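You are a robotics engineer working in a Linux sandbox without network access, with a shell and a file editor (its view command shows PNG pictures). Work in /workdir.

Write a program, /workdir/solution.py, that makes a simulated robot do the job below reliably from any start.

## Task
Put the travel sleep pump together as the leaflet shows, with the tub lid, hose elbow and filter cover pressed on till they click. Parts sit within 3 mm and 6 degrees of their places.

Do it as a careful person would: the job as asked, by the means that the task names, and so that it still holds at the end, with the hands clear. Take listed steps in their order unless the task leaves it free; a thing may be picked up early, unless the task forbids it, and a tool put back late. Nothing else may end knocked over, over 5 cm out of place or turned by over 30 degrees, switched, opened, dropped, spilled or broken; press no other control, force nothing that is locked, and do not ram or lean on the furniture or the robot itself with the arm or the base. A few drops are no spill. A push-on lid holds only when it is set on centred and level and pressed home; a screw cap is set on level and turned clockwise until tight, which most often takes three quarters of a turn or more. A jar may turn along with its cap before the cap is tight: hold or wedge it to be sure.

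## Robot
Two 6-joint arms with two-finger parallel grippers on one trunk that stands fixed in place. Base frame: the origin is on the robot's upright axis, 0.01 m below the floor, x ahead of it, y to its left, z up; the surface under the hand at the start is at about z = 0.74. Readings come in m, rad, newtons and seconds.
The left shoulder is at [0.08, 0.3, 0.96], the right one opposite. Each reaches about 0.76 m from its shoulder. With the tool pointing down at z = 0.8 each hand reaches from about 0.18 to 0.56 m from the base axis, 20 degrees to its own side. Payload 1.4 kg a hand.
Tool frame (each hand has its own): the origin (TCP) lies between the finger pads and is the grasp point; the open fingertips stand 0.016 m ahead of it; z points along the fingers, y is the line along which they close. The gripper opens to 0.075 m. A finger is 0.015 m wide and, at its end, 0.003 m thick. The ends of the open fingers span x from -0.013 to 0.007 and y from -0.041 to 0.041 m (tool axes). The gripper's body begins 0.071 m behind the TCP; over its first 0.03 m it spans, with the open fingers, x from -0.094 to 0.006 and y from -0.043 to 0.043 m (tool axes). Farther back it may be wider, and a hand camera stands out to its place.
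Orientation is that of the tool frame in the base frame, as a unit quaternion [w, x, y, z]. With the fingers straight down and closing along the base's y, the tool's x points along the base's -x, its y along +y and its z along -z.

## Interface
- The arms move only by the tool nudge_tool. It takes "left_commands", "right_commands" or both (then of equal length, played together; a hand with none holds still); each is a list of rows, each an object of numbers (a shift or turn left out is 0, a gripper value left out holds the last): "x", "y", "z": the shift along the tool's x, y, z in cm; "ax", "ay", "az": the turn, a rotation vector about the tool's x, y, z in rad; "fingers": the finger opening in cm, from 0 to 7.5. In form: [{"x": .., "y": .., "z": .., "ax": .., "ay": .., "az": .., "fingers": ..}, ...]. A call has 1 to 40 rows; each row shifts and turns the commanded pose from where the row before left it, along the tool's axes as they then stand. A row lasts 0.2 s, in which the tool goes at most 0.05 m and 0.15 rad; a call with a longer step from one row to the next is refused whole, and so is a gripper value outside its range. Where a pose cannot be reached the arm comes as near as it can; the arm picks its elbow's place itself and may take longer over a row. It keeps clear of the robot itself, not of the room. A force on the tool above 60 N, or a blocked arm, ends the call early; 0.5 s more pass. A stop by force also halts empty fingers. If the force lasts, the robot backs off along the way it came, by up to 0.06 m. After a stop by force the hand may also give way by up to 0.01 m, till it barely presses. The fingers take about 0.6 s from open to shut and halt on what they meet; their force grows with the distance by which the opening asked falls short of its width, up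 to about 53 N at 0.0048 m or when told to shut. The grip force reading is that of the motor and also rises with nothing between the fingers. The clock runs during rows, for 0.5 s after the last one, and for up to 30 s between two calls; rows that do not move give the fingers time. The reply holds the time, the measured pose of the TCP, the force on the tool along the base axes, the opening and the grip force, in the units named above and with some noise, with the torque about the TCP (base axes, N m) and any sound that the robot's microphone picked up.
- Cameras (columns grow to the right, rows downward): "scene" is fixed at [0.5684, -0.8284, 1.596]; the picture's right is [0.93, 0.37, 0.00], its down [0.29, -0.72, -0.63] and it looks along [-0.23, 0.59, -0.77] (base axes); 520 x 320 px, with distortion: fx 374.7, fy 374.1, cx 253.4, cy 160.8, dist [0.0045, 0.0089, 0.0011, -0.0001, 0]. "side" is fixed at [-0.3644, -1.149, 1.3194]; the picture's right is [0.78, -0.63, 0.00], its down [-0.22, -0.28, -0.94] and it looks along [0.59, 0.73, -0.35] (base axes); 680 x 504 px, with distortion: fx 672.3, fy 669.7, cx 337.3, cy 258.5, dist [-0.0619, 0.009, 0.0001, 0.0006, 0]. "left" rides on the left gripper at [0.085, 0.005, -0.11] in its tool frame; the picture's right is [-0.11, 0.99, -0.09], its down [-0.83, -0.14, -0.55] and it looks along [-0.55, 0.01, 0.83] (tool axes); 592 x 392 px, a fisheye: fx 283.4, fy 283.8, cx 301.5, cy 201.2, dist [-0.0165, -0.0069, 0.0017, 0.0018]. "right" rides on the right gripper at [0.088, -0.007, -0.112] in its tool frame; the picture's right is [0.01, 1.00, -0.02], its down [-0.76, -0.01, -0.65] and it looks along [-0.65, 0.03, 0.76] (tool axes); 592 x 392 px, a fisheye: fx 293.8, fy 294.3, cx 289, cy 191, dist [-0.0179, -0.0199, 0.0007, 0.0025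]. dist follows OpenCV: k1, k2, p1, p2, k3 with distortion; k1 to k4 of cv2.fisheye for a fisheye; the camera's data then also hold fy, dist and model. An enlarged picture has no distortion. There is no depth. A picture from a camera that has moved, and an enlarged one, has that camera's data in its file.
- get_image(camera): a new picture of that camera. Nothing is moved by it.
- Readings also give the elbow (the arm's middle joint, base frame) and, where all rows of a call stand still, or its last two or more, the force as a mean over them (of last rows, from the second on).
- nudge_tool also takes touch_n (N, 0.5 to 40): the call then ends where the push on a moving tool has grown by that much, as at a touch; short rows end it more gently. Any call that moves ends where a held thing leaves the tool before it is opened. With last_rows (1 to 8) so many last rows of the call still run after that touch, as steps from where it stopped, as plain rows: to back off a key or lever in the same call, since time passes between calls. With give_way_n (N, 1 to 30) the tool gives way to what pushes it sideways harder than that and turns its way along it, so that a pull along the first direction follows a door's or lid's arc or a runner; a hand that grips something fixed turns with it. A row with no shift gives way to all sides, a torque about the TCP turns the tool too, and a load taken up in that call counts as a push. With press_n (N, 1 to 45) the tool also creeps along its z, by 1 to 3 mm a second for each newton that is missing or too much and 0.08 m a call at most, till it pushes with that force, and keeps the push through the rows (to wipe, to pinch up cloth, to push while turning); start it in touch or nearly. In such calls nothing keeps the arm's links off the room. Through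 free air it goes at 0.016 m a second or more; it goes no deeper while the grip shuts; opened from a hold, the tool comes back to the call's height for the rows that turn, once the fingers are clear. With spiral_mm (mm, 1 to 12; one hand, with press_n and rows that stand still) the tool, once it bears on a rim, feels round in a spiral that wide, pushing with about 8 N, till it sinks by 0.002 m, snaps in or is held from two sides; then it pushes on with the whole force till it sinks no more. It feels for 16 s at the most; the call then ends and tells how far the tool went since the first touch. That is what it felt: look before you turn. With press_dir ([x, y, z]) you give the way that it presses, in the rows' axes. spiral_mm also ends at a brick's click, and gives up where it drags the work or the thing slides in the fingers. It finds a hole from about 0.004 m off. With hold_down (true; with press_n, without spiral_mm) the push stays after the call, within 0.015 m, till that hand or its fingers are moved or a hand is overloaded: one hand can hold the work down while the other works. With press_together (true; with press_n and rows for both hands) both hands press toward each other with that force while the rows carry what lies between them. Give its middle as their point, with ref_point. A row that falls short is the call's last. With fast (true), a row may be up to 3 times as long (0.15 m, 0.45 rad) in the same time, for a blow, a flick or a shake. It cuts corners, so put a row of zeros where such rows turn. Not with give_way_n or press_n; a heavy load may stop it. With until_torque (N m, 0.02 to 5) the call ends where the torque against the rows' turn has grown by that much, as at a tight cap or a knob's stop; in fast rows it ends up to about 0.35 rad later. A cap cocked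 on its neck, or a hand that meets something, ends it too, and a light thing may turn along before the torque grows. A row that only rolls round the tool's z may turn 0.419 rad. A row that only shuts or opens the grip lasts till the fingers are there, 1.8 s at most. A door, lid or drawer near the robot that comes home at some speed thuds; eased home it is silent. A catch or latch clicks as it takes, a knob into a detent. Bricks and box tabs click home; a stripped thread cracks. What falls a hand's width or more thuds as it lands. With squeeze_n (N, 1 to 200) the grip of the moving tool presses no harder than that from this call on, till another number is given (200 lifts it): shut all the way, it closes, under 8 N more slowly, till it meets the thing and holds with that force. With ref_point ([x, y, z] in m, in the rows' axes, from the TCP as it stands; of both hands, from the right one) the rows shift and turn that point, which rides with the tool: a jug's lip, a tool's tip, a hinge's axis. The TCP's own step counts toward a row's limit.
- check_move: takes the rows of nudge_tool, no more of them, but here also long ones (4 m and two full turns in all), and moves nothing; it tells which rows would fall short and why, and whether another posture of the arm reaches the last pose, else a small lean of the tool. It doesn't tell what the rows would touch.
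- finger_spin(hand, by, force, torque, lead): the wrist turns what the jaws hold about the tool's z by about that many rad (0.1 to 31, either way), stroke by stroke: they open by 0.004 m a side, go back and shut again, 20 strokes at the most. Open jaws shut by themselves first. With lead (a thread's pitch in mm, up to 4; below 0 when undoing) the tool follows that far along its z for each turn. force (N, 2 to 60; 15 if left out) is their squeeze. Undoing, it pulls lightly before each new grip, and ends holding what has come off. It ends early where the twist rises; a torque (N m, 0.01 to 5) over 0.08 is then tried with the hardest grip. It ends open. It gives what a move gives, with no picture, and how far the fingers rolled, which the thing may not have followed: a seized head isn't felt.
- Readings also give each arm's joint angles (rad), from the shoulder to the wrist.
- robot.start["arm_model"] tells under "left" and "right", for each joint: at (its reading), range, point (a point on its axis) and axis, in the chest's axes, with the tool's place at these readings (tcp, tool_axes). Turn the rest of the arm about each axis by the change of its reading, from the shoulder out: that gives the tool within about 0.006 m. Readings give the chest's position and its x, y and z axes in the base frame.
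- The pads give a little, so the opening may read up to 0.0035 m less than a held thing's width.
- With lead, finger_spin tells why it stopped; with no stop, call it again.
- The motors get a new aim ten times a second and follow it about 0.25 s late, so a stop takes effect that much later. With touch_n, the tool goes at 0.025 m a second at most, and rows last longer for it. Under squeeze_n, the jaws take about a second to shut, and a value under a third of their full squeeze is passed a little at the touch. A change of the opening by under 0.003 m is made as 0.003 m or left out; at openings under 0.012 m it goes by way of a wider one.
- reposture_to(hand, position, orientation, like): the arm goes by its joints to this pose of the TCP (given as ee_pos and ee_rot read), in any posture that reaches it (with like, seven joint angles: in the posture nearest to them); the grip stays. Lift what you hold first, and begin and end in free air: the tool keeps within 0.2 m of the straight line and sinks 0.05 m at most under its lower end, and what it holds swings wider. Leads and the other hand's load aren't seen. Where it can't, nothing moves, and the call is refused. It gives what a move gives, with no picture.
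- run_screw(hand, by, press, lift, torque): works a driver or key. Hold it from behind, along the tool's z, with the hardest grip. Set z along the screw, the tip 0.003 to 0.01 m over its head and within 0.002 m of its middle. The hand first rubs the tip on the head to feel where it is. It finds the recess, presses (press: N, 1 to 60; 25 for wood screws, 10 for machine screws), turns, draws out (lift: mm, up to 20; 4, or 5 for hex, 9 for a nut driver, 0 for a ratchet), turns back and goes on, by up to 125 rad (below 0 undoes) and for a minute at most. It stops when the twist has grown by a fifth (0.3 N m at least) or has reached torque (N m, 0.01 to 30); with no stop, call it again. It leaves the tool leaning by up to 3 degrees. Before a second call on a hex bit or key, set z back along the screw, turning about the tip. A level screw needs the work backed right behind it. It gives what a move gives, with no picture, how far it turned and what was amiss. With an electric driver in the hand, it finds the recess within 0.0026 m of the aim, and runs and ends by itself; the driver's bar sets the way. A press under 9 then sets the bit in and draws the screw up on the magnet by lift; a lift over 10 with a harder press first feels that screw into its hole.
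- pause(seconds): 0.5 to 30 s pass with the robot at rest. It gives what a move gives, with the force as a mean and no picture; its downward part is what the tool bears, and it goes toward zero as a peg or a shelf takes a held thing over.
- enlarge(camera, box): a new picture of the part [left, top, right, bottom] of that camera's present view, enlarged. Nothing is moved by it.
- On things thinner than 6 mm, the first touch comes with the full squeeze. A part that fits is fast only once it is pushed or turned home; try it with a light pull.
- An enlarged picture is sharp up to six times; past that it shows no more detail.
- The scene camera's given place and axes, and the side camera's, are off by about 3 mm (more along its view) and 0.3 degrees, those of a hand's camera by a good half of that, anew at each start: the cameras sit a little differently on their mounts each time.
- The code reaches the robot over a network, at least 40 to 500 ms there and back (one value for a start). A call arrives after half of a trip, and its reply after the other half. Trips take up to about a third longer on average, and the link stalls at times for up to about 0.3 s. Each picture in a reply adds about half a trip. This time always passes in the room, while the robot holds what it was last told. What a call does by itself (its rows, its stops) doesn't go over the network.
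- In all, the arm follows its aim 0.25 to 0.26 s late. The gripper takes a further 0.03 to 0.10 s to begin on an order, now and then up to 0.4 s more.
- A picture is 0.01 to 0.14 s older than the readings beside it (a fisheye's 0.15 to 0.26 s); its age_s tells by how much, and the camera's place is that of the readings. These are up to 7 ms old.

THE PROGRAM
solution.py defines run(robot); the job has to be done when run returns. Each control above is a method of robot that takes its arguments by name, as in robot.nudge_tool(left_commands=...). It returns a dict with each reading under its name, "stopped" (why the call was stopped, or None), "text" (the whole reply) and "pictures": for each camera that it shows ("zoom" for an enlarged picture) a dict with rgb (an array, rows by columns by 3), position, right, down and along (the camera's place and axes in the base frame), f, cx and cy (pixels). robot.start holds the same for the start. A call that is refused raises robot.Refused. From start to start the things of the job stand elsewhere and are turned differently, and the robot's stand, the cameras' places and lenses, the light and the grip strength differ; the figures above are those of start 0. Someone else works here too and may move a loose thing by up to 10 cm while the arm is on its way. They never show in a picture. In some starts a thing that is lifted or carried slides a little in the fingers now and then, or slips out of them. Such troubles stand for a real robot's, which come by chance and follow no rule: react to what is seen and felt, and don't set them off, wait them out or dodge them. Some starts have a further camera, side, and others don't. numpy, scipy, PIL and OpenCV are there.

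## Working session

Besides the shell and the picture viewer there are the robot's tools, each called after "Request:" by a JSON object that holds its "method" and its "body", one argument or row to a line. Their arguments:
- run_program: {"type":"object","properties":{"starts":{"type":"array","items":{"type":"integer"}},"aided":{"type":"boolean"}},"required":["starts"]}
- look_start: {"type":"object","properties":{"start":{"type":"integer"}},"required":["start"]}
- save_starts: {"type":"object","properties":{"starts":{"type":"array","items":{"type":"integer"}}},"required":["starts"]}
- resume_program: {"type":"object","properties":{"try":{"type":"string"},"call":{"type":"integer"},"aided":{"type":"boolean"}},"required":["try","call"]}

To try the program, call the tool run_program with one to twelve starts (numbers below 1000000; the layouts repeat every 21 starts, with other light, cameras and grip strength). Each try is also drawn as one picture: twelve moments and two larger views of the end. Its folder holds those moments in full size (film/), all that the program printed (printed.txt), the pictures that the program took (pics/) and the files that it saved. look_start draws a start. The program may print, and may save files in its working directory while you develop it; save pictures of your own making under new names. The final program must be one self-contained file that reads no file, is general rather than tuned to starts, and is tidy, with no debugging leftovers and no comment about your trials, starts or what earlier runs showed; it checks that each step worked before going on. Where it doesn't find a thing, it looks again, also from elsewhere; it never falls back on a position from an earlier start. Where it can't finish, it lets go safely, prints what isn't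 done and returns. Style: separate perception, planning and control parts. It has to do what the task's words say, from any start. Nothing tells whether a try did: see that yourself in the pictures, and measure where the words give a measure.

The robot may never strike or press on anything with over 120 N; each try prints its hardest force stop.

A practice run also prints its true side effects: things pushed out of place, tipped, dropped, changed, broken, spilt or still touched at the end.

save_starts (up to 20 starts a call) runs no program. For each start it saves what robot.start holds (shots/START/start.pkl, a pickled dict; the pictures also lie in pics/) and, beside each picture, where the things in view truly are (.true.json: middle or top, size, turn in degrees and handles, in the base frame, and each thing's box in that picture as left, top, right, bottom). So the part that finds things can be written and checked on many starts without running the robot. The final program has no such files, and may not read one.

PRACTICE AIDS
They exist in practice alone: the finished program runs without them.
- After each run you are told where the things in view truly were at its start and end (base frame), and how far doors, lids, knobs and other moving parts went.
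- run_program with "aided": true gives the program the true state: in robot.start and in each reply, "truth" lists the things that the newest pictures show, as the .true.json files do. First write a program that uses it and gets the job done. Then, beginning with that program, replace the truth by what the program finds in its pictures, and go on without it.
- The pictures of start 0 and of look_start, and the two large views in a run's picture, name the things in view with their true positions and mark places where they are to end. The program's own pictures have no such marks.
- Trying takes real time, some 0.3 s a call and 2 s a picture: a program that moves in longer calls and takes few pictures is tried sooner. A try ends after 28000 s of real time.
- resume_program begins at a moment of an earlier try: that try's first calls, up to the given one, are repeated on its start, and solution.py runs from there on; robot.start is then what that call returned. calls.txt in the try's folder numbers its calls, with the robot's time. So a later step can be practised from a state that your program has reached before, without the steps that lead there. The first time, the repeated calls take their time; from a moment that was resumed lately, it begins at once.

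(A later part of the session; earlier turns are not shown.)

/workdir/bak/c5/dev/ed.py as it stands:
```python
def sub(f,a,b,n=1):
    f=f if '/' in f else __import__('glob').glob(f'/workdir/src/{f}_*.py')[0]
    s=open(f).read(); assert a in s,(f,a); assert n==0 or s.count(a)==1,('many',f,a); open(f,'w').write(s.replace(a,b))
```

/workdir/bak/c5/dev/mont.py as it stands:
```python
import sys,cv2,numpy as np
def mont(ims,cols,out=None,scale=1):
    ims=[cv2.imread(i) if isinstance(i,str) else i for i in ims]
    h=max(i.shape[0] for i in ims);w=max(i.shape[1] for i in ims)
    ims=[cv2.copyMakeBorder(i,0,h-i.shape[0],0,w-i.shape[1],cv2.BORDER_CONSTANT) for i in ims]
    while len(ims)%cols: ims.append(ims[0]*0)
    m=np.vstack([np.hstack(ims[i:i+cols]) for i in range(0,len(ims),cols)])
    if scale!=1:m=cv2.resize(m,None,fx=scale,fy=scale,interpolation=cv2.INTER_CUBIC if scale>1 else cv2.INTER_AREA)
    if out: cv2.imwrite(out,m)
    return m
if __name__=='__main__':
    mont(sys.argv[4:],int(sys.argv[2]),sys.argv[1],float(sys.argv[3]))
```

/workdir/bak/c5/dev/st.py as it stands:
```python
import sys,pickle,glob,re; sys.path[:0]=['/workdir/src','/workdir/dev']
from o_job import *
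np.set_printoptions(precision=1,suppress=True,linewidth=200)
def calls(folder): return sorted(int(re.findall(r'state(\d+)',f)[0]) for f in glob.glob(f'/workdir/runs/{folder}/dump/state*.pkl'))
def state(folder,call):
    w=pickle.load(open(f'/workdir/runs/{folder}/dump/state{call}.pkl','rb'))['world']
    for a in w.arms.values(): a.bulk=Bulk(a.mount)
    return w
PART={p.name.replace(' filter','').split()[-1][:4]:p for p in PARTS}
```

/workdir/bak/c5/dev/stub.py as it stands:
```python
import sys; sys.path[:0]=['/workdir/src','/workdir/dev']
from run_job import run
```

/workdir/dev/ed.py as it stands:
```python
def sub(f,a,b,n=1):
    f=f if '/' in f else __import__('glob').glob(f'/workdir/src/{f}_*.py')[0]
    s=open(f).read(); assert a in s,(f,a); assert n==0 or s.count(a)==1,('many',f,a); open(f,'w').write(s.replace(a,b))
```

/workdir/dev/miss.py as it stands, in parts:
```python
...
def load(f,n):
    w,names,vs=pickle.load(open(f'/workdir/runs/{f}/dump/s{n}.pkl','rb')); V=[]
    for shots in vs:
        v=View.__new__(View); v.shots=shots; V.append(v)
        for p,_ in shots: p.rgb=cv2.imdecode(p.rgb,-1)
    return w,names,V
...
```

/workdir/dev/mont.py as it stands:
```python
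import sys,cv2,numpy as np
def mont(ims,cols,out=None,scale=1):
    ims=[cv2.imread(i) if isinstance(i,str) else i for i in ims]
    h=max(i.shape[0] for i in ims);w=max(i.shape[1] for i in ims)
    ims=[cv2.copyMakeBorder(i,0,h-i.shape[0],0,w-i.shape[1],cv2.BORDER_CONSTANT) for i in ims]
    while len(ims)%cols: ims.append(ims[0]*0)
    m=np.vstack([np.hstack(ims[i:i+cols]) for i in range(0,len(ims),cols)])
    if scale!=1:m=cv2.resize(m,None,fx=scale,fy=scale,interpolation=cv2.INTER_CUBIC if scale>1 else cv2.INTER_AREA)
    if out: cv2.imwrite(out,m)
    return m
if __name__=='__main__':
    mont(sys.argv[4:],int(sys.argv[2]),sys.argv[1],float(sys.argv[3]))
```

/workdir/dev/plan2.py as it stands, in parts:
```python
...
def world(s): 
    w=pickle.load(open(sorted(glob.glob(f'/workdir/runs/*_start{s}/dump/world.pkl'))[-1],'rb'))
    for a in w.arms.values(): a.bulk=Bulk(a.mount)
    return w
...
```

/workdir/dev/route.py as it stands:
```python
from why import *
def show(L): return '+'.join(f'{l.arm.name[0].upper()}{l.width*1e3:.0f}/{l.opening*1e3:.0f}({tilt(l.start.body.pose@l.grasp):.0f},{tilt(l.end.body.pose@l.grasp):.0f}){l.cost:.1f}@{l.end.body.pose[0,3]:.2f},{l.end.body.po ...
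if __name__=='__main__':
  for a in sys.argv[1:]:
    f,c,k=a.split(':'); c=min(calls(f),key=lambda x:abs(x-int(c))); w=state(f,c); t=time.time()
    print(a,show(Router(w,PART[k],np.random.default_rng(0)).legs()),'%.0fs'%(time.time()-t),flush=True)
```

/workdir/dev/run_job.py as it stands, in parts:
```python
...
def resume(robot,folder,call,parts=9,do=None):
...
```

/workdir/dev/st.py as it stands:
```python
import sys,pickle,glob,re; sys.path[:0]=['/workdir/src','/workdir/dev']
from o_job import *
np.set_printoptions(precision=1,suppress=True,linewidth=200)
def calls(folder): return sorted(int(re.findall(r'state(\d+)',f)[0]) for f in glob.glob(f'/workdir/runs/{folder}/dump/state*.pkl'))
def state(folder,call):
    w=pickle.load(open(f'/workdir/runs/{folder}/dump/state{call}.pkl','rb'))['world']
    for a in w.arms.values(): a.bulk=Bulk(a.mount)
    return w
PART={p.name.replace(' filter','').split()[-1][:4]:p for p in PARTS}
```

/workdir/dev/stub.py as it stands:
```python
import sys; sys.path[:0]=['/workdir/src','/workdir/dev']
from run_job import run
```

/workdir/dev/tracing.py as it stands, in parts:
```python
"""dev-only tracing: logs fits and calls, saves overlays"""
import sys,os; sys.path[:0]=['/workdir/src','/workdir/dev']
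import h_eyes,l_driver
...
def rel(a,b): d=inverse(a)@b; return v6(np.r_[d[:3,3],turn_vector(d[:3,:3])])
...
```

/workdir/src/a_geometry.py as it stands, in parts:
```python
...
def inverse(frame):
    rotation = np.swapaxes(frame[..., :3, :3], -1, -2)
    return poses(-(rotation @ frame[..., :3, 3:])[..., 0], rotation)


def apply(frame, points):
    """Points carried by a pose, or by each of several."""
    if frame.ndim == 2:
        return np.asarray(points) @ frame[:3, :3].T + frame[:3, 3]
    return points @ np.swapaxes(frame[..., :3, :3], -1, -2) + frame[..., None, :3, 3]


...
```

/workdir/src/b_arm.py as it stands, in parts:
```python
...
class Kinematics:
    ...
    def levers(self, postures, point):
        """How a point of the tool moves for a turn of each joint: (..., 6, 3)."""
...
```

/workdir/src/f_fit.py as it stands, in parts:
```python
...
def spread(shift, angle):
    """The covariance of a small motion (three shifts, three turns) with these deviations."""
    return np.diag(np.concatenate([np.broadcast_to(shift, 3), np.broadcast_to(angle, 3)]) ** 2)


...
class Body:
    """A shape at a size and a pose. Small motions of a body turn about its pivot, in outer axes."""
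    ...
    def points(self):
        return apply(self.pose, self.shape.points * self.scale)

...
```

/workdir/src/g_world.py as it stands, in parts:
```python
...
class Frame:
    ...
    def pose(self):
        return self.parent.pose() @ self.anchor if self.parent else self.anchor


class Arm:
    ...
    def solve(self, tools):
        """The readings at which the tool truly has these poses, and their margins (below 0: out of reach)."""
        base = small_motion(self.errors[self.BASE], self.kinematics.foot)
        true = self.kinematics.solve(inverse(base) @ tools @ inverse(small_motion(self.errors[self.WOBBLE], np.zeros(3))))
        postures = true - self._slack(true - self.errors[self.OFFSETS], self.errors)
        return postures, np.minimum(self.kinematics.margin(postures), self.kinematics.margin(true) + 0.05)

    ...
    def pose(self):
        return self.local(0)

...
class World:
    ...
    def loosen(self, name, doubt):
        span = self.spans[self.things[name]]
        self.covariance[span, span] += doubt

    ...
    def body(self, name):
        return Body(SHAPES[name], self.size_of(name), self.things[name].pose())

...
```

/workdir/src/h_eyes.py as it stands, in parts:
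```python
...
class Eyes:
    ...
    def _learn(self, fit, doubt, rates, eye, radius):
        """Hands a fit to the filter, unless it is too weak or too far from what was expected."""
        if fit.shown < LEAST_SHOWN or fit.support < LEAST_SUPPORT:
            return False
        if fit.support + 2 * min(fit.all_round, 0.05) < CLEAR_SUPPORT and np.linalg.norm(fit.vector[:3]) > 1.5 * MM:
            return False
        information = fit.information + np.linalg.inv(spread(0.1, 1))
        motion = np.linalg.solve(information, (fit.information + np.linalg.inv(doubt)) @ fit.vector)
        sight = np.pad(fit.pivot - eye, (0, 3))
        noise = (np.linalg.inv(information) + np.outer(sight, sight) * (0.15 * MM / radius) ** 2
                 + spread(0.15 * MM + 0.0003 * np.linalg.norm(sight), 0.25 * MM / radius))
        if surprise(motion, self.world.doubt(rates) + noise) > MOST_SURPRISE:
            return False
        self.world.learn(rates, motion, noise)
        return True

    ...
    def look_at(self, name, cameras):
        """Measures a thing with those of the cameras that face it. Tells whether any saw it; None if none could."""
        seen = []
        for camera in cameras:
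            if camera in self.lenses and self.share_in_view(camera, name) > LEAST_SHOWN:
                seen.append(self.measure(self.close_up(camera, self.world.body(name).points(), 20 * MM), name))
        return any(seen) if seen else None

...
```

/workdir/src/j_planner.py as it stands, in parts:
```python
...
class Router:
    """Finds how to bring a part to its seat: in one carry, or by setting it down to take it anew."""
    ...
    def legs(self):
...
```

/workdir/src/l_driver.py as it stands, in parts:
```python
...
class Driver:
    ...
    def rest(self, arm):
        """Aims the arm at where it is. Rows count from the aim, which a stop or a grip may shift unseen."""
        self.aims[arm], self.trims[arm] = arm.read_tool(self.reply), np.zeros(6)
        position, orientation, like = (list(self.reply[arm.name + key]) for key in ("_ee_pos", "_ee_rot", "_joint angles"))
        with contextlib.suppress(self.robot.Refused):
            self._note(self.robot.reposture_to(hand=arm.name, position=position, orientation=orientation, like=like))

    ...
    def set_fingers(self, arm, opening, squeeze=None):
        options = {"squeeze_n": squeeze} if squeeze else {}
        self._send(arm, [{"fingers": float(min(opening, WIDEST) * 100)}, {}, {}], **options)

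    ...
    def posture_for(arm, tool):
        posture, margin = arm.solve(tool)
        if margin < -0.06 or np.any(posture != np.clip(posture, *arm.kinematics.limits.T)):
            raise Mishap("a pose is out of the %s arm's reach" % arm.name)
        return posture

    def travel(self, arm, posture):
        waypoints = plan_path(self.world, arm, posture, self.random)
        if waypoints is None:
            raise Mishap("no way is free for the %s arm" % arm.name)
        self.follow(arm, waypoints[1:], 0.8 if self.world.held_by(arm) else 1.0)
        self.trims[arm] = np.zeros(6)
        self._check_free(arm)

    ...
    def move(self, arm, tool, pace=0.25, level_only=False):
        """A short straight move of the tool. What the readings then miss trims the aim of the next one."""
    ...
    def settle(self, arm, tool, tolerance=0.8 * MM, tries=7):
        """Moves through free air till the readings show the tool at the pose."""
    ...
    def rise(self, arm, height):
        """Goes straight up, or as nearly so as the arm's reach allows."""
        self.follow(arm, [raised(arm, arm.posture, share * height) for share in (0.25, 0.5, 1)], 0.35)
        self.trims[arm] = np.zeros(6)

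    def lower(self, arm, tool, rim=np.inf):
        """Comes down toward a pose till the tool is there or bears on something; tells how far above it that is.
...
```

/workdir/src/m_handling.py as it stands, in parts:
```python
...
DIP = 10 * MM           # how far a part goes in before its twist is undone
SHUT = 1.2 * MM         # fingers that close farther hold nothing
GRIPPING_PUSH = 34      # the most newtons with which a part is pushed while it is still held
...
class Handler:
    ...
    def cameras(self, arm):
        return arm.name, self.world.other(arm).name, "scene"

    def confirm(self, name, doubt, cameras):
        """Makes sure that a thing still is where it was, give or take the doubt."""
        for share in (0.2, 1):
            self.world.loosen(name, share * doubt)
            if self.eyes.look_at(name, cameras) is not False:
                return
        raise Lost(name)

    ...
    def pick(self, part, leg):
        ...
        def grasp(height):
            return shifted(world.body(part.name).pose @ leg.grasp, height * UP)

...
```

```bash
cd /workdir && python - <<'E'
import json,glob
for f in sorted(glob.glob('shots/*/pics/000_scene.true.json'))[:5]:
    d=json.load(open(f)); L=d if isinstance(d,list) else d.get('things',d)
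    print([ {k:v for k,v in t.items() if k in('name','size')} for t in L if t['name'] in('baffle','pleated filter')])
E
grep "== step\|## route" runs/033_start82/trace.txt | sed -n 4,12p
```

```text
[{'name': 'baffle', 'size': [0.053, 0.004, 0.053]}, {'name': 'pleated filter', 'size': [0.046, 0.006, 0.031]}]
[{'name': 'baffle', 'size': [0.05, 0.003, 0.05]}, {'name': 'pleated filter', 'size': [0.043, 0.006, 0.03]}]
[{'name': 'baffle', 'size': [0.047, 0.003, 0.047]}, {'name': 'pleated filter', 'size': [0.041, 0.006, 0.028]}]
[{'name': 'baffle', 'size': [0.047, 0.003, 0.047]}, {'name': 'pleated filter', 'size': [0.041, 0.006, 0.028]}]
[{'name': 'baffle', 'size': [0.049, 0.003, 0.049]}, {'name': 'pleated filter', 'size': [0.042, 0.006, 0.029]}]
== step baffle call 142 cpu 66
## route baff L3(34,34)6.8+R3(27,27)1.8 short 0.0 tcp [ 2.7  0.  28.2]
== step baffle call 172 cpu 80
## route baff R3(25,26)1.8 short 0.0 tcp [-1.2  0.  40.9]
== step baffle call 205 cpu 86
## route baff 
== step baffle call 231 cpu 105
## route baff 
== step baffle call 236 cpu 123
```

```bash
cd /workdir && cat > solution.py <<'E'
import sys; sys.path[:0]=['/workdir/src','/workdir/dev']
from run_job import *
def do(j):
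    part=PARTS[1]; w=j.world; h=j.handler; d=j.driver
    leg=Router(w,part,j.random).legs()[0]; h.pick(part,leg); arm=leg.arm
    tool=functools.partial(h._tool_over,part,leg.end.body.pose)
    def lean(): return round(math.degrees(w.body('baffle').pose[2,1]),1)
    def see(tag):
        w.loosen('baffle',spread(1*MM,3*DEG)); ok=j.eyes.look_at('baffle',HANDS); print(tag,ok,lean(),end='; ')
    d.travel(arm,d.posture_for(arm,tool(23*MM)))
    for k in range(6):
        h.confirm('baffle',SLIPPED,h.cameras(arm))
        d.settle(arm,tool(6*MM)); r=d.lower(arm,tool(-6*MM))-6*MM
        if k%2: d.move(arm,tool(r+4*MM)); d.settle(arm,tool(r+1.5*MM),0.4*MM)
        else: d.rest(arm)
        print('\n',k,'touch %.1f'%(r*1e3),'lean',lean(),end=' ')
        T=arm.pose()
        d.set_fingers(arm,12.5*MM); j.robot.pause(seconds=1); print('moved',rel(T,arm.pose()),end=' '); A=w.things['baffle'].anchor.copy(); see('open')
        d.set_fingers(arm,0,45); w.put('baffle',arm.pose()@A,SLIPPED/9,arm); d.rise(arm,20*MM)
def run(robot): resume(robot,'033_start82',142,do=do)
E
```

```text
(no output)
```

Request:
{"method": "resume_program", "body": {
  "try": "033_start82",
  "call": 142
}}

```text
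start 82: the program ran to its end; ended at 388 s after 137 calls; force stops 0; side effects: pump baffle is still touched; picture: runs/034_start82/film.png
truly, at the start (base frame, m): travel sleep pump middle [0.527, -0.13, 0.765], turned 78.0 degrees; water tub middle [0.471, 0.074, 0.757], turned 93.0 degrees; baffle middle [0.646, 0.177, 0.753], turned -10.0 degrees; tub seal middle [0.49, 0.179, 0.741], turned 108.0 degrees; pleated filter middle [0.416, -0.429, 0.743], turned 123.0 degrees; coarse filter middle [0.57, -0.377, 0.743], turned -178.0 degrees; tub lid middle [0.645, 0.105, 0.754], turned -78.0 degrees; hose elbow middle [0.487, -0.329, 0.741], turned -132.0 degrees; filter cover middle [0.43, -0.324, 0.745], turned 10.0 degrees; parts board middle [0.519, -0.407, 0.73], turned -91.0 degrees
truly, at the end (base frame, m): travel sleep pump middle [0.527, -0.13, 0.765], turned 78.0 degrees; water tub middle [0.54, -0.07, 0.764], turned 78.0 degrees; baffle middle [0.308, 0.0, 0.763], turned -90.0 degrees; tub seal middle [0.49, 0.179, 0.741], turned 108.0 degrees; pleated filter middle [0.416, -0.429, 0.743], turned 123.0 degrees; coarse filter middle [0.57, -0.377, 0.743], turned -178.0 degrees; tub lid middle [0.645, 0.105, 0.754], turned -78.0 degrees; hose elbow middle [0.487, -0.329, 0.741], turned -132.0 degrees; filter cover middle [0.43, -0.324, 0.745], turned 10.0 degrees; parts board middle [0.579, 0.137, 0.732], turned -78.0 degrees; parts board middle [0.519, -0.407, 0.73], turned -91.0 degrees

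 0 touch -0.3 lean -0.7 moved [0.9 -0.8 0.1|0.2 0.2 0.0] open True 1.4; 
 1 touch -0.4 lean 0.1 moved [-0.0 0.4 -0.2|-0.1 0.2 0.1] open True 0.3; 
 2 touch 0.1 lean -0.6 moved [0.0 0.0 0.0|0.0 0.0 0.0] open True 0.4; 
 3 touch 0.2 lean -0.0 moved [0.1 -0.1 -0.1|-0.0 -0.0 -0.0] open True 0.3; 
 4 touch 0.4 lean -0.4 moved [0.1 0.2 -0.1|0.0 -0.0 -0.0] open True -5.9; 
 5 touch 0.7 lean -0.2 moved [-0.6 0.1 0.0|-0.0 0.1 0.2] open True -5.5; baffx2
```

```bash
cd /workdir && cat > /tmp/e.py <<'E'
import sys; sys.path.insert(0,'dev')
from ed import sub
sub('j','''        """Tool poses that lay a point of the pads' middle line on a point of the patch."""''','''        """Tool poses that lay a point of the pads' middle line, or one of their corners, on a point of the patch."""''')
sub('j','''* (-0.2, 0, -1)
''','''* (-0.2, 0, -1)
        pads[0::6], pads[1::6] = TIP_CORNERS * (0.75, 1, 0.9)
''')
sub('j','''        covered = (along < 14) & (along > -10) & (across < 4.5) & (across > np.maximum(-11, along / 2 - 11))
''','''        insets = np.minimum.reduce([16 - along, along + 12, 6.5 - across, across + 13 - np.maximum(along / 2, 0)])
        deepest = insets.max(axis=1)
        covered = insets > np.minimum(2, deepest[:, None] / 2)
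''')
sub('j','''        return np.where(extent > 0.5 * MM, 5 * MM / (extent + 0.5 * MM) + lever / (50 * MM), np.inf).astype(np.float32)''',
'''        weakness = 5 * MM / (extent + 0.5 * MM) + lever / (50 * MM) + 2 * np.maximum(4 - deepest, 0)
        return np.where(deepest > 1, weakness, np.inf).astype(np.float32)''')
sub('m','''        driver.settle(arm, grasp(0))
        if gap(''','''        tips = apply(grasp(0), TIP_CORNERS)[:, 2].min()
        if world.body(part.name).points()[:, 2].max() - tips < 8 * MM and tips - world.body(part.name).points()[:, 2].min() < MM:
            driver.lower(arm, grasp(-4 * MM))       # a thin part is taken with the fingertips on what it lies on
        else:
            driver.settle(arm, grasp(0))
        if gap(''')
E
python /tmp/e.py; cd dev; export OPENBLAS_NUM_THREADS=1; python route.py 033_start82:205:baff; python why.py 033_start82 205 baff | head -3
```

```text
033_start82:205:baff R48/68(-20,69)13.4@0.54,-0.07 25s
205 48739 y [ 0.008 -0.029  1.   ] z [-0.001 -1.    -0.029] piv [ 0.287 -0.003  0.007] leaflet [ 0.734 -0.154] -4.903839225371151
  start 6200 ok 0.05 l48/-40:0of41 l48/-30:2of106 l48/-20:1of162 l48/-10:9of147 l48/0:19of126 l48/10:10of154 l48/20:5of131 l48/30:3of115 l48/40:3of116 l48/50:2of131 l48/60:0of3 r48/-40:0of55 r48/-30:1of142 r48/-20:3of145 r48/-10:14of173 r48/0:26of130 r48/10:8of147 r48/20:3of128 r48/30:6of106 r48/40:4of121 r48/50:1of120 r48/60:0of1
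  seat 4113 ok 0.22 l3/-70:1of13 l3/-60:16of87 l3/-50:5of17 l3/60:22of65 l3/70:3of40 l48/30:5of60 l48/40:15of125 l48/50:23of160 l48/60:11of118 l48/70:22of40 r3/-30:10of45 r3/-20:5of20 r3/10:17of39 r3/20:86of149 r3/30:84of161 r3/40:74of175 r3/50:23of154 r3/60:1of149 r48/10:2of39 r48/20:24of172 r48/30:23of160 r48/40:12of106 r48/50:24of148 r48/60:15of114 r48/70:22of48
```

```bash
cd /workdir && cat > solution.py <<'E'
import sys; sys.path[:0]=['/workdir/src','/workdir/dev']
from run_job import *
def run(robot): resume(robot,'033_start82',205,parts=1)
E
```

```text
(no output)
```

Request:
{"method": "resume_program", "body": {
  "try": "033_start82",
  "call": 205
}}

```text
start 82: the program ran to its end; ended at 438 s after 60 calls; force stops 0; side effects: none; picture: runs/035_start82/film.png
truly, at the start (base frame, m): travel sleep pump middle [0.527, -0.13, 0.765], turned 78.0 degrees; water tub middle [0.471, 0.074, 0.757], turned 93.0 degrees; baffle middle [0.646, 0.177, 0.753], turned -10.0 degrees; tub seal middle [0.49, 0.179, 0.741], turned 108.0 degrees; pleated filter middle [0.416, -0.429, 0.743], turned 123.0 degrees; coarse filter middle [0.57, -0.377, 0.743], turned -178.0 degrees; tub lid middle [0.645, 0.105, 0.754], turned -78.0 degrees; hose elbow middle [0.487, -0.329, 0.741], turned -132.0 degrees; filter cover middle [0.43, -0.324, 0.745], turned 10.0 degrees; parts board middle [0.519, -0.407, 0.73], turned -91.0 degrees
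truly, at the end (base frame, m): travel sleep pump middle [0.527, -0.13, 0.765], turned 78.0 degrees; water tub middle [0.54, -0.069, 0.764], turned 78.0 degrees; baffle middle [0.54, -0.069, 0.764], turned -106.0 degrees; tub seal middle [0.49, 0.179, 0.741], turned 108.0 degrees; pleated filter middle [0.416, -0.429, 0.743], turned 123.0 degrees; coarse filter middle [0.57, -0.377, 0.743], turned -178.0 degrees; tub lid middle [0.645, 0.105, 0.754], turned -78.0 degrees; hose elbow middle [0.487, -0.329, 0.741], turned -132.0 degrees; filter cover middle [0.43, -0.324, 0.745], turned 10.0 degrees; parts board middle [0.579, 0.137, 0.732], turned -78.0 degrees; leaflet middle [0.829, -0.164, 0.854], turned -95.0 degrees; parts board middle [0.519, -0.407, 0.73], turned -91.0 degrees
```

```bash
cd /workdir && head -90 runs/035_start82/trace.txt | cut -c1-125
```

```text
== step baffle call 206 cpu 1
## route baff R48(-19,69)12.4 short 22.0 tcp [ 0.  14.5  1.4]
t369 l travel<stand_by z353.5 e(-1 1 -0) F(1 2 3) o12.2 
t370 r set_fingers<pick z246.6 e(-1 -1 -0) F(2 -2 1) o74.6 
t377 r travel<pick z68.9 e(-2 0 2) F(0 -0 2) o74.6 
  fit1 right baffle sup 0.54 shown 1.00 [0.8 -6.2 -0.5|0.1 -0.2 -0.2] r0.01 c1.00 REJECT
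  fit2 scene baffle sup 0.75 shown 1.00 [3.6 -1.8 -7.8|0.7 0.1 -0.0] r0.13 c1.00 
t379 r set_fingers<pick z67.8 e(-1 0 1) F(-0 1 0) o67.6 
t381 r settle<pick z45.9 e(-1 0 2) F(-0 0 2) o67.6 
t382 r settle<pick z44.4 e(-1 -0 2) F(-2 -3 1) o67.6 
  fit3 right baffle sup 0.57 shown 1.00 [-1.4 -2.6 4.0|0.0 -0.5 -0.4] r0.05 c1.00 REJECT
  fit4 scene baffle sup 0.73 shown 1.00 [0.8 2.9 -3.0|0.2 -0.1 -0.2] r0.14 c1.00 
t385 r settle<pick z19.9 e(-1 -0 1) F(-3 -5 1) o67.6 
t386 r settle<pick z17.4 e(-1 -0 2) F(-3 -4 4) o67.6 
t388 r set_fingers<pick z17.7 e(-0 -1 2) F(1 2 3) o46.8 
t390 r rise<pick z59.6 e(-0 1 -3) F(1 -0 -2) o46.8 
  fit5 right baffle sup 0.67 shown 0.94 [-0.5 -4.4 2.0|0.6 -0.5 -1.6] r0.15 c1.00 
  fit6 scene baffle sup 0.67 shown 0.95 [-0.3 0.0 -1.0|-1.0 0.4 -0.2] r0.07 c1.00 
t398 r travel<_lead_in z139.1 e(-2 0 -1) F(-0 1 2) o46.8 seat[0.6 2.5 -70.8|-0.1 0.4 -30.1]
  fit7 left pump sup 0.77 shown 0.57 [-4.1 -1.9 -5.6|0.3 0.6 -0.2] r0.10 c1.00 
  fit8 scene pump sup 0.81 shown 0.58 [-0.1 0.1 0.4|0.1 0.1 0.0] r0.20 c1.00 
  fit9 right baffle sup 0.78 shown 0.95 [-0.4 -0.0 -0.1|0.5 0.4 -0.9] r0.26 c0.99 
  fit10 left baffle sup 0.84 shown 0.54 [2.1 -0.1 -1.2|0.1 2.9 2.0] r0.17 c1.00 
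  fit11 scene baffle sup 0.84 shown 0.25 [-1.3 1.3 1.2|0.2 0.2 -0.0] r0.18 c1.00 
t400 r _lead_in<place z137.8 e(-1 0 -1) F(-1 -2 1) o46.8 seat[-0.1 1.4 -70.1|-0.3 -0.1 -30.1]
t402 r settle<_lead_in z124.5 e(-2 1 -1) F(-0 -1 2) o46.8 seat[-0.2 0.9 -56.7|-0.3 -0.0 -29.9]
  fit12 left pump sup 0.76 shown 0.45 [-0.4 0.5 0.4|0.0 0.1 -0.1] r0.14 c1.00 
  fit13 scene pump sup 0.81 shown 0.58 [-0.0 0.1 0.3|0.2 0.1 0.1] r0.21 c1.00 
  fit14 right baffle sup 0.75 shown 0.97 [-0.1 -0.0 -0.1|0.3 -0.8 -0.7] r0.24 c0.98 
  fit15 left baffle sup 0.86 shown 0.51 [0.4 -1.0 0.1|0.3 1.6 1.0] r0.18 c1.00 
  fit16 scene baffle sup 0.88 shown 0.29 [0.6 -0.4 -0.2|0.1 -0.2 -0.3] r0.18 c1.00 
t404 r settle<_lead_in z122.6 e(-1 1 -1) F(0 -0 2) o46.8 seat[-0.2 0.0 -55.0|0.1 0.1 -30.2]
t406 r lower<_lead_in z119.8 e(-1 0 -1) F(-2 -1 2) o46.8 seat[0.1 0.1 -52.1|-0.1 0.1 -30.2]
t407 r lower<_lead_in z119.3 e(-1 1 1) F(-2 -2 2) o46.8 seat[-0.5 -0.1 -51.6|0.1 0.0 -30.0]
t408 r lower<_lead_in z114.7 e(-1 0 -1) F(-2 -1 1) o46.8 seat[0.3 0.2 -46.9|-0.4 0.4 -29.9]
t409 r lower<_lead_in z113.1 e(-1 1 -0) F(-0 -0 1) o46.8 seat[-0.3 0.0 -45.5|0.0 0.1 -30.0]
t411 r lower<_lead_in z109.5 e(-1 -1 -1) F(0 0 1) o46.8 seat[1.3 0.4 -41.8|-0.2 0.0 -29.8]
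t418 r _lead_in<place z110.3 e(-1 1 1) F(-0 -1 1) o46.8 seat[-1.8 0.0 -42.8|0.8 -0.3 0.2]
  fit17 left pump sup 0.69 shown 0.33 [-0.4 0.3 0.2|0.0 0.1 0.0] r0.08 c1.00 
  fit18 scene pump sup 0.83 shown 0.58 [0.1 -0.0 -0.1|0.0 0.1 0.0] r0.23 c1.00 
  fit19 right baffle sup 0.86 shown 0.56 [1.0 -0.1 0.7|0.3 1.7 -0.2] r0.30 c1.00 
  fit20 left baffle sup 0.80 shown 0.36 [1.4 -1.5 -1.1|0.1 -1.2 1.2] r0.12 c1.00 
  fit21 scene baffle sup 0.73 shown 0.75 [0.5 0.4 0.8|0.0 0.8 -1.1] r0.03 c1.00 
t420 r lower<_lead_in z106.9 e(-1 0 -0) F(0 0 1) o46.8 seat[0.6 0.2 -39.9|-0.3 -0.2 -0.0]
t421 r lower<_lead_in z104.6 e(-2 -1 -0) F(-2 -1 2) o46.8 seat[1.2 0.5 -37.6|-0.3 -0.1 0.0]
t423 r lower<_lead_in z100.9 e(-1 -0 -1) F(-3 -3 2) o46.8 seat[-0.2 0.2 -33.9|-0.2 0.0 -0.1]
t424 r lower<_lead_in z98.7 e(-1 -0 -1) F(-2 -1 2) o46.8 seat[0.1 0.3 -31.8|-0.1 -0.0 -0.1]
t425 r lower<_lead_in z96.5 e(-1 0 -1) F(-3 -2 3) o46.8 seat[-0.2 0.1 -29.6|-0.1 -0.0 -0.1]
t426 r lower<_lead_in z93.7 e(-1 0 -1) F(-3 -1 3) o46.8 seat[-0.3 0.2 -26.7|-0.1 -0.0 -0.1]
t428 r lower<_lead_in z91.1 e(-1 0 -1) F(1 0 1) o46.8 seat[0.2 0.3 -24.1|-0.2 0.1 -0.2]
t429 r lower<_lead_in z88.6 e(-1 -0 -1) F(-1 -1 2) o46.8 seat[0.1 -0.4 -21.7|-0.1 -0.0 -0.1]
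t430 r rest<let_go z88.9 e(0 0 0) F(-0 -0 0) o46.8 seat[-0.1 -0.3 -22.0|-0.1 -0.0 -0.1]
t431 r set_fingers<let_go z88.9 e(-0 0 0) F(1 0 0) o53.8 
t434 r rise<let_go z132.0 e(-0 0 -2) F(0 -0 -2) o53.8 
== step baffle call 258 cpu 28
t435 l set_fingers<inspect z353.0 e(-2 0 -0) F(0 1 2) o74.9 
t437 r set_fingers<inspect z132.7 e(-0 0 -1) F(1 1 -2) o74.6 
  fit22 left pump sup 0.69 shown 0.40 [0.6 1.3 0.2|0.0 -0.1 0.0] r0.08 c1.00 
  fit23 scene pump sup 0.82 shown 0.58 [-0.1 -0.4 -0.1|0.1 0.1 0.0] r0.21 c1.00 
  fit24 left baffle sup 0.61 shown 0.38 [-0.2 -0.0 -2.0|1.3 3.4 0.6] r0.08 c1.00 
  fit25 right baffle sup 0.98 shown 0.28 [-0.8 0.5 -3.0|0.8 4.1 0.2] r0.01 c1.00 
  fit26 scene baffle sup 0.65 shown 0.47 [-0.6 1.4 1.5|-0.6 -2.5 -0.4] r0.04 c1.00 
## misfit [-0.4 -0.7 1.9|-3.1 -0.2 0.0] p-1.7
## HOME baffle
```

```bash
cd /workdir && cp dev/stub.py solution.py && cat > /tmp/e.py <<'E'
import sys; sys.path.insert(0,'dev')
from ed import sub
sub('m','''        tips = apply(grasp(0), TIP_CORNERS)[:, 2].min()
        if world.body(part.name).points()[:, 2].max() - tips < 8 * MM and tips - world.body(part.name).points()[:, 2].min() < MM:
''','''        if np.abs(world.body(part.name).points()[:, 2] - apply(grasp(0), TIP_CORNERS)[:, 2].min()).max() < THIN:
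''')
sub('m','''SHUT = 1.2''','''THIN = 7.5 * MM
SHUT = 1.2''')
sub('m','''        if np.abs(world.body(part.name).points()[:, 2] - apply(grasp(0), TIP_CORNERS)[:, 2].min()).max() < THIN:
''','''        if np.ptp(part.shape.points @ grasp_up(world.body(part.name).pose)) < THIN:
''')
sub('m','grasp_up(world.body(part.name).pose)','world.body(part.name).pose[2, :3].round()')
sub('h','fit.support + 2 * min','fit.support + 3 * min')
E
python /tmp/e.py; grep -n "## " runs/033_start79/trace.txt | sed -n 6,16p | cut -c1-130;  grep -B150 -m1 "does not go into" runs/033_start79/trace.txt | grep -n "" | sed -n '1,200p' | grep -A42 -m1 "travel<_lead_in" | cut -d: -f2- | cut -c1-112
```

```text
186:## HOME baffle
188:## route seal L7(16,16)4.1+R7(16,16)4.0 short 0.0 tcp [26.3  2.8 20.8]
225:## route seal R7(17,17)3.8 short 3.0 tcp [-26.3 -20.3  21.6]
376:## ! [397] the tub seal does not go into its guides
382:## route seal R7(-4,14)1.4+R7(23,23)3.9 short 0.0 tcp [-25.8 -19.8  21.9]
399:## route seal R7(25,25)3.9 short 3.0 tcp [-26.4  -0.6  20.5]
448:## misfit [-2.7 -2.7 5.0|-2.0 0.2 -0.1] p7.1
455:## misfit [-1.0 -6.8 2.8|-2.1 -0.4 -0.3] p5.2
456:## route seal R7(21,21)4.4 short 3.0 tcp [-17.  -54.3  20.9]
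509:## misfit [0.2 0.4 2.3|0.4 -0.1 -0.2] p2.7
516:## misfit [0.1 0.3 2.2|0.4 -0.1 -0.2] p2.6
t413 r travel<_lead_in z121.1 e(-1 -1 -0) F(2 1 1) o6.2 seat[-1.0 -1.4 24.0|-0.2 0.1 -0.4]
  fit69 right pump sup 0.44 shown 0.59 [0.0 6.3 3.2|0.2 0.1 0.9] r-0.17 c1.00 REJECT
  fit70 left pump sup 0.74 shown 0.58 [-1.8 2.6 -0.4|0.3 0.4 0.3] r0.20 c1.00 
  fit71 scene pump sup 0.83 shown 0.49 [0.1 -0.3 0.3|0.2 0.0 -0.1] r0.30 c1.00 
  fit72 right tub seal sup 0.93 shown 0.70 [0.0 0.1 -0.1|0.0 -0.1 -0.0] r0.25 c0.99 
  fit73 left tub seal sup 0.44 shown 0.62 [-6.1 -0.3 1.7|0.4 -1.8 0.8] r-0.20 c0.64 REJECT
  fit74 scene tub seal sup 0.57 shown 0.28 [0.5 1.2 -0.2|0.8 0.3 -0.9] r0.01 c0.50 
t416 r _lead_in<place z121.8 e(-0 0 -0) F(-6 -2 -1) o6.2 seat[-0.2 -0.1 24.6|0.1 -0.1 -0.4]
t418 r settle<_lead_in z107.2 e(0 -0 1) F(-6 -2 -2) o6.2 seat[0.6 -0.3 10.0|0.0 -0.1 -0.1]
  fit75 right pump sup 0.39 shown 0.56 [4.2 0.8 -0.8|0.5 0.8 -0.3] r-0.26 c1.00 REJECT
  fit76 left pump sup 0.74 shown 0.57 [-0.0 0.1 0.1|0.0 0.0 0.0] r0.20 c1.00 
  fit77 scene pump sup 0.82 shown 0.48 [-0.0 -0.0 0.1|0.2 0.1 0.0] r0.28 c1.00 
  fit78 right tub seal sup 0.94 shown 0.70 [-0.0 -0.1 0.1|-0.1 -0.1 0.1] r0.25 c0.99 
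  fit79 left tub seal sup 0.46 shown 0.61 [-3.1 -3.7 -0.3|0.0 -0.1 0.4] r-0.17 c0.63 REJECT
  fit80 scene tub seal sup 0.60 shown 0.25 [0.9 0.1 1.1|0.6 0.1 -0.7] r0.07 c0.56 
t420 r settle<_lead_in z105.3 e(0 1 2) F(-2 -1 2) o6.2 seat[0.1 0.6 8.1|-0.1 0.2 -0.3]
t422 r settle<_lead_in z104.3 e(-0 0 2) F(6 1 4) o6.2 seat[-0.4 0.1 7.4|0.2 -0.2 -0.0]
t423 r lower<_lead_in z103.6 e(-1 1 3) F(0 -0 6) o6.2 seat[-0.5 0.3 6.6|0.1 -0.1 0.1]
t424 r lower<_lead_in z103.1 e(-0 1 5) F(-7 -2 5) o6.2 seat[-0.1 0.7 6.0|0.2 0.1 0.3]
t425 r lower<_lead_in z102.9 e(0 1 6) F(-2 -2 7) o6.2 seat[0.2 0.4 5.8|0.1 0.0 0.3]
t426 r lower<_lead_in z103.0 e(-0 1 6) F(-7 -4 7) o6.2 seat[0.4 1.0 5.9|0.2 0.1 0.3]
t427 r lower<_lead_in z103.0 e(0 1 6) F(4 0 9) o6.2 seat[0.3 1.1 6.0|0.1 -0.1 0.2]
t428 r lower<_lead_in z102.6 e(0 0 5) F(5 0 10) o6.2 seat[-0.2 0.4 5.7|0.1 -0.3 0.2]
t429 r lower<_lead_in z102.5 e(1 1 5) F(5 1 10) o6.2 seat[-0.3 0.2 5.6|0.1 -0.2 0.2]
t430 r lower<_lead_in z102.5 e(1 2 5) F(4 1 10) o6.2 seat[-0.1 0.0 5.6|0.1 -0.4 0.2]
t431 r lower<_lead_in z102.9 e(1 2 5) F(-8 -3 6) o6.2 seat[1.1 -0.4 5.8|-0.0 -0.0 0.1]
t432 r lower<_lead_in z102.7 e(1 1 6) F(-5 -2 7) o6.2 seat[1.3 -0.5 5.6|-0.0 -0.0 0.1]
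t433 r lower<_lead_in z102.5 e(0 2 6) F(-7 -4 7) o6.2 seat[0.8 1.0 5.3|-0.1 0.1 0.3]
t434 r lower<_lead_in z102.7 e(1 0 6) F(4 0 10) o6.2 seat[0.3 0.7 5.6|-0.1 -0.2 0.1]
t436 r lower<_lead_in z102.8 e(2 0 6) F(6 1 9) o6.2 seat[0.2 0.9 5.7|0.0 -0.1 0.1]
t437 r lower<_lead_in z102.1 e(3 1 5) F(5 2 10) o6.2 seat[-0.2 -0.3 5.2|0.1 -0.2 0.1]
t438 r lower<_lead_in z102.4 e(3 1 6) F(-6 -2 6) o6.2 seat[0.9 -1.0 5.5|0.2 -0.3 0.0]
t439 r lower<_lead_in z102.6 e(2 1 6) F(-8 -3 6) o6.2 seat[1.4 -0.9 5.5|-0.0 -0.1 -0.0]
t441 r lower<_lead_in z103.4 e(0 0 3) F(4 2 7) o6.2 seat[2.4 -0.9 6.3|-0.0 -0.1 -0.0]
t442 r _lead_in<place z104.9 e(1 1 -0) F(-8 -1 -1) o6.2 seat[2.8 -0.5 7.8|-0.0 -0.1 0.0]
t443 r settle<_lead_in z104.7 e(2 0 -1) F(0 -0 1) o6.2 seat[1.6 0.3 7.7|0.1 -0.2 0.2]
t444 r settle<_lead_in z104.8 e(1 0 -2) F(3 1 0) o6.2 seat[0.1 -0.2 7.8|-0.0 -0.2 0.2]
  fit81 right pump sup 0.38 shown 0.55 [3.8 1.0 0.4|0.4 0.6 -0.1] r-0.24 c1.00 REJECT
  fit82 left pump sup 0.73 shown 0.57 [0.1 -0.2 -0.0|-0.0 -0.0 0.0] r0.19 c1.00 
  fit83 scene pump sup 0.82 shown 0.48 [-0.1 0.0 0.1|0.1 0.1 0.0] r0.28 c1.00 
  fit84 right tub seal sup 0.94 shown 0.70 [-0.0 -0.0 0.4|0.5 -0.4 0.1] r0.25 c0.98 
  fit85 left tub seal sup 0.46 shown 0.62 [-2.5 -4.5 -1.5|0.1 0.1 0.2] r-0.17 c0.63 REJECT
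  fit86 scene tub seal sup 0.65 shown 0.25 [1.2 -0.5 0.2|0.7 0.2 -0.8] r0.09 c0.57 
```

```bash
cd /workdir && grep "fit" runs/033_start79/trace.txt | head -69 | grep "right\|REJ" | cut -c1-100; python dev/mont.py /tmp/m.png 3 0.75 runs/033_start79/ov/{69,70,73}.jpg
```

```text
  fit3 right pump sup 0.80 shown 0.40 [-0.0 -0.1 0.1|-0.1 -0.0 -0.0] r0.21 c1.00 
  fit7 right pump sup 0.85 shown 0.70 [-11.7 20.4 -2.4|1.4 0.4 0.2] r0.31 c1.00 
  fit8 right pump sup 0.74 shown 0.60 [-5.2 -3.8 -3.6|0.2 0.2 0.1] r0.17 c1.00 
  fit9 right pump sup 0.81 shown 0.74 [-0.8 -1.8 -0.2|0.2 0.2 -0.1] r0.23 c1.00 
  fit17 right pump sup 0.78 shown 0.66 [0.2 -1.8 1.7|0.4 0.9 -0.5] r0.24 c1.00 
  fit19 right water tub sup 0.81 shown 0.76 [-0.5 -0.4 0.6|0.0 -0.0 -0.0] r0.26 c1.00 
  fit21 right pump sup 0.74 shown 0.60 [0.0 -0.2 0.2|0.0 0.1 -0.0] r0.19 c1.00 
  fit23 right water tub sup 0.82 shown 0.78 [0.3 0.0 1.8|-0.1 -0.2 -0.1] r0.27 c0.99 
  fit25 right pump sup 0.75 shown 0.60 [-0.0 0.0 -0.0|0.0 0.1 -0.0] r0.20 c1.00 
  fit27 right water tub sup 0.85 shown 0.63 [0.5 0.2 -0.5|0.0 -0.0 -0.3] r0.28 c1.00 
  fit35 right pump sup 0.75 shown 0.62 [0.8 -1.2 1.5|0.0 -0.0 -0.1] r0.22 c1.00 
  fit38 right baffle sup 0.93 shown 0.46 [0.4 -0.3 0.6|0.4 0.0 -0.1] r0.31 c1.00 
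  fit40 right pump sup 0.74 shown 0.65 [-0.0 -0.1 0.1|-0.0 0.1 0.1] r0.21 c1.00 
  fit43 right baffle sup 0.90 shown 0.54 [-0.1 -0.0 -0.3|0.1 -0.1 -0.1] r0.35 c1.00 
  fit45 right pump sup 0.75 shown 0.62 [0.0 -0.1 -0.2|-0.2 0.2 0.1] r0.23 c1.00 
  fit48 right baffle sup 0.81 shown 0.71 [1.6 -0.1 2.0|0.0 -0.2 -0.4] r0.22 c1.00 
  fit50 right pump sup 0.74 shown 0.63 [-0.0 -0.0 0.1|-0.1 0.1 0.1] r0.22 c1.00 
  fit53 right baffle sup 0.67 shown 0.64 [-0.8 1.5 2.4|1.9 -0.3 -0.2] r0.07 c1.00 
  fit62 right tub seal sup 0.84 shown 0.73 [-0.6 0.4 -1.1|0.1 0.0 -0.1] r0.33 c0.79 
  fit63 right tub seal sup 0.94 shown 0.90 [-2.3 1.0 -1.6|-0.0 0.3 0.1] r0.32 c1.00 
  fit65 right tub seal sup 0.94 shown 0.85 [-0.1 0.5 -0.1|0.1 0.1 0.0] r0.27 c1.00 
  fit67 right tub seal sup 0.92 shown 0.70 [0.0 0.3 -0.6|0.2 -0.1 0.0] r0.25 c0.98 
```

View /tmp/m.png

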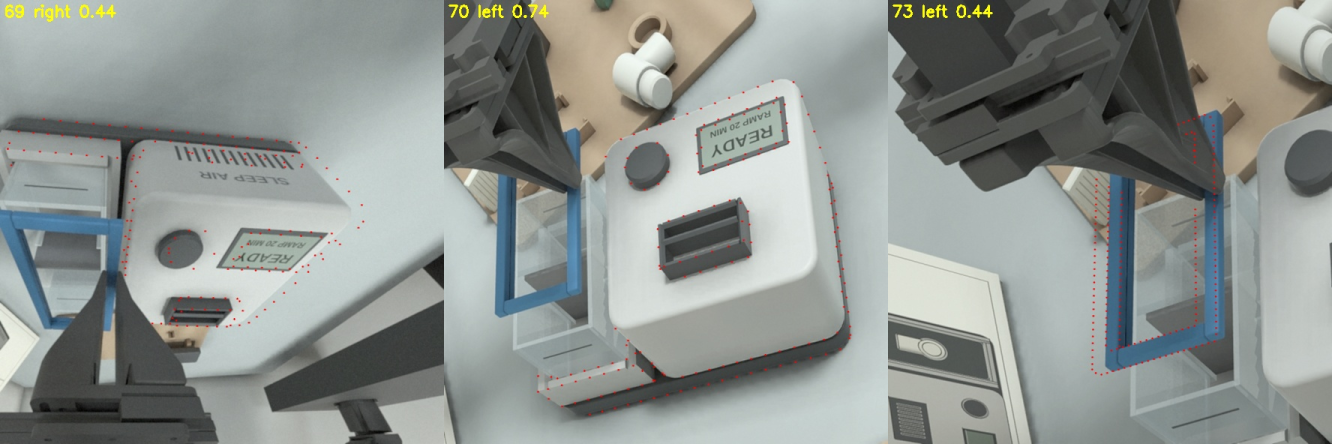

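```bash
cd /workdir && cat > dev/jump2.py <<'E'
from st import *
np.set_printoptions(precision=2)
for a in sys.argv[1:]:
    f,n,c=a.split(':'); p,name,sc,T,bl,doubt,sup=pickle.load(open(f'/workdir/runs/{f}/dump/f{n}.pkl','rb')); p.rgb=cv2.imdecode(p.rgb,-1)
    b=Body(SHAPES[name],sc,T); best=None
    for k in (4,9,25):
        fit=Fit([(p,b,bl)],doubt*k); best=fit if best is None or fit.support>best.support else best
        print(k,round(fit.support,2),end='; ')
    fit=best; print(np.sqrt(np.diag(doubt))*[1e3,1e3,1e3,57,57,57]); print(fit.vector*[1e3,1e3,1e3,57,57,57])
    w=state(f,max(x for x in calls(f) if x<=int(c))); arm=w.arms[p.camera]; mount=w.cameras[p.camera].anchor
    t0=p.pose@inverse(mount); t1=inverse(fit.motion)@t0
    q0,q1=arm.solve(t0)[0],arm.solve(t1)[0]
    print('posture',q0/DEG,'\njump deg',(q1-q0)/DEG,'tool mm',(t1-t0)[:3,3]*1e3,'\nlevers',arm.kinematics.levers(q0,arm.WEIGHT_AT)[:,2], arm.errors[:12]/DEG)
E
cd dev; OPENBLAS_NUM_THREADS=1 python jump2.py 033_start79:69:330 032_start60:22:70; grep "SEEN right" ../runs/033_start79/joints.txt | awk '{printf "%.0f %.0f %.0f %.0f %.0f %.0f\n",$3*57.3,$4*57.3,$5*57.3,$6*57.3,$7*57.3,$8*57.3}' | uniq | head -12
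```

```text
4 0.74; 9 0.74; 25 0.75; [3.09 2.96 3.02 0.76 0.76 0.99]
[ 8.59  5.47  3.29  0.1  -0.52  0.49]
posture [ 21.06  59.21  41.45  67.17  14.51 -54.27] 
jump deg [-0.29 -3.13  6.67 -3.06  0.07  0.22] tool mm [-8.24 -5.62 -3.53] 
levers [ 0.   -0.51 -0.28 -0.03  0.01 -0.  ] [ 0.18 -0.34  0.79  4.22  0.41 -5.99  0.   -0.48 -0.49 -0.85  0.2  -0.  ]
4 0.88; 9 0.88; 25 0.88; [3.34 3.43 3.06 0.79 0.81 1.  ]
[12.76  0.61 -4.46 -0.19  0.11 -0.36]
posture [ 24.9   59.76  40.74  69.65 -13.66  71.78] 
jump deg [ 0.53 -5.23  8.78 -3.67  0.11  0.19] tool mm [-13.22  -0.73   4.67] 
levers [ 0.   -0.5  -0.27 -0.02 -0.01  0.  ] [ 0.23  0.04  0.78  4.4  -0.42 -4.05  0.   -0.74 -0.8  -2.7   1.35  0.  ]
-40 5 97 78 -1 -40
23 43 49 83 2 -51
67 43 86 51 -59 -72
10 23 89 33 9 -49
-12 41 86 67 44 66
-24 27 100 55 56 98
46 54 55 66 -42 -83
52 53 70 52 -64 -35
17 54 52 50 30 -49
16 56 48 52 32 -50
9 14 67 66 -1 -19
17 50 52 51 26 -40
```

```bash
cd /workdir && awk '$0 ~ / 41[2-5]\./' runs/033_start79/calls.txt | head -5 | cut -c1-200; grep -m3 "SEEN right" runs/033_start79/joints.txt | cut -c1-80; grep "^41[3-8]" runs/033_start79/joints.txt | cut -c1-200; grep -n "fit.* right pump" runs/033_start79/trace.txt | sed -n '14,40p' | cut -c1-100
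```

```text
263 412.6 s nudge_tool
264 412.8 s enlarge
265 413.1 s enlarge
266 413.4 s enlarge
267 413.7 s enlarge
SEEN right -0.7051 0.07873 1.69905 1.36444 -0.00878 -0.69875 -0.30542 0.94655 0.
SEEN right 0.40875 0.7486 0.8628 1.44784 0.04008 -0.89327 -0.99735 -0.0497 0.053
SEEN right 1.16629 0.75654 1.49444 0.89629 -1.02671 -1.25047 -0.37317 -0.92774 0
415.5 right _lead_in<place 0.3708 1.0303 0.7255 1.1692 0.253 -0.9583 0.3706 1.0386 0.7085 1.1821 0.2532 -0.967 0.2434 1.0885 1.6324 1.4364 0.085 0.2531 -5.6 -1.7 -1.1 0.0 -0.506 -0.2796 -0.0278 0.0066
417.6 right settle<_lead_in 0.3696 1.0358 0.7726 1.1194 0.2534 -0.9655 0.3705 1.0397 0.768 1.1238 0.2534 -0.9712 0.1432 1.5964 2.1608 1.7614 0.046 0.2821 -6.5 -2.3 -1.6 0.0 -0.5067 -0.2796 -0.0273 0.0
278:  fit81 right pump sup 0.38 shown 0.55 [3.8 1.0 0.4|0.4 0.6 -0.1] r-0.24 c1.00 REJECT
311:  fit87 right pump sup 0.61 shown 0.53 [6.3 7.9 -0.1|-0.4 0.7 0.4] r0.01 c1.00 REJECT
345:  fit93 right pump sup 0.36 shown 0.53 [6.9 1.3 2.7|1.1 -0.0 -0.5] r-0.28 c1.00 REJECT
416:  fit108 right pump sup 0.55 shown 0.56 [4.5 6.4 -0.1|-0.5 0.8 0.5] r-0.03 c1.00 REJECT
425:  fit114 right pump sup 0.53 shown 0.56 [2.6 6.3 -0.3|-0.3 0.8 0.4] r-0.03 c1.00 REJECT
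443:  fit120 right pump sup 0.34 shown 0.59 [3.9 1.5 -0.6|0.6 -0.9 0.2] r-0.26 c1.00 REJECT
450:  fit125 right pump sup 0.75 shown 0.40 [-0.9 0.9 -0.9|0.2 0.3 -0.1] r0.15 c1.00 
453:  fit127 right pump sup 0.78 shown 0.28 [-0.9 1.3 0.3|0.4 -0.2 0.2] r0.23 c1.00 
513:  fit150 right pump sup 0.77 shown 0.52 [4.7 3.3 1.8|0.3 -0.2 0.1] r0.18 c1.00 
536:  fit152 right pump sup 0.76 shown 0.53 [3.8 1.8 1.8|0.1 -0.1 -0.0] r0.16 c1.00 
558:  fit160 right pump sup 0.79 shown 0.57 [-3.4 -2.3 -2.2|-0.3 0.0 -0.4] r0.17 c1.00 
569:  fit165 right pump sup 0.78 shown 0.57 [-0.1 -0.1 -0.0|-0.0 -0.1 -0.0] r0.17 c1.00 
595:  fit170 right pump sup 0.78 shown 0.57 [0.1 -0.0 -0.1|0.0 -0.0 -0.0] r0.15 c1.00 
675:  fit192 right pump sup 0.70 shown 0.61 [3.7 2.3 1.4|0.1 -0.1 0.1] r0.15 c1.00 
683:  fit198 right pump sup 0.72 shown 0.57 [-0.0 0.1 -0.3|0.0 0.1 -0.0] r0.16 c1.00 
716:  fit204 right pump sup 0.72 shown 0.52 [2.0 2.2 0.8|0.2 -0.0 0.1] r0.16 c1.00 
782:  fit225 right pump sup 0.72 shown 0.39 [1.8 -1.3 -0.8|-0.2 -0.2 -0.3] r0.17 c1.00 
803:  fit232 right pump sup 0.76 shown 0.29 [-1.0 0.0 -0.6|-0.2 -0.1 -0.1] r0.21 c1.00 
```

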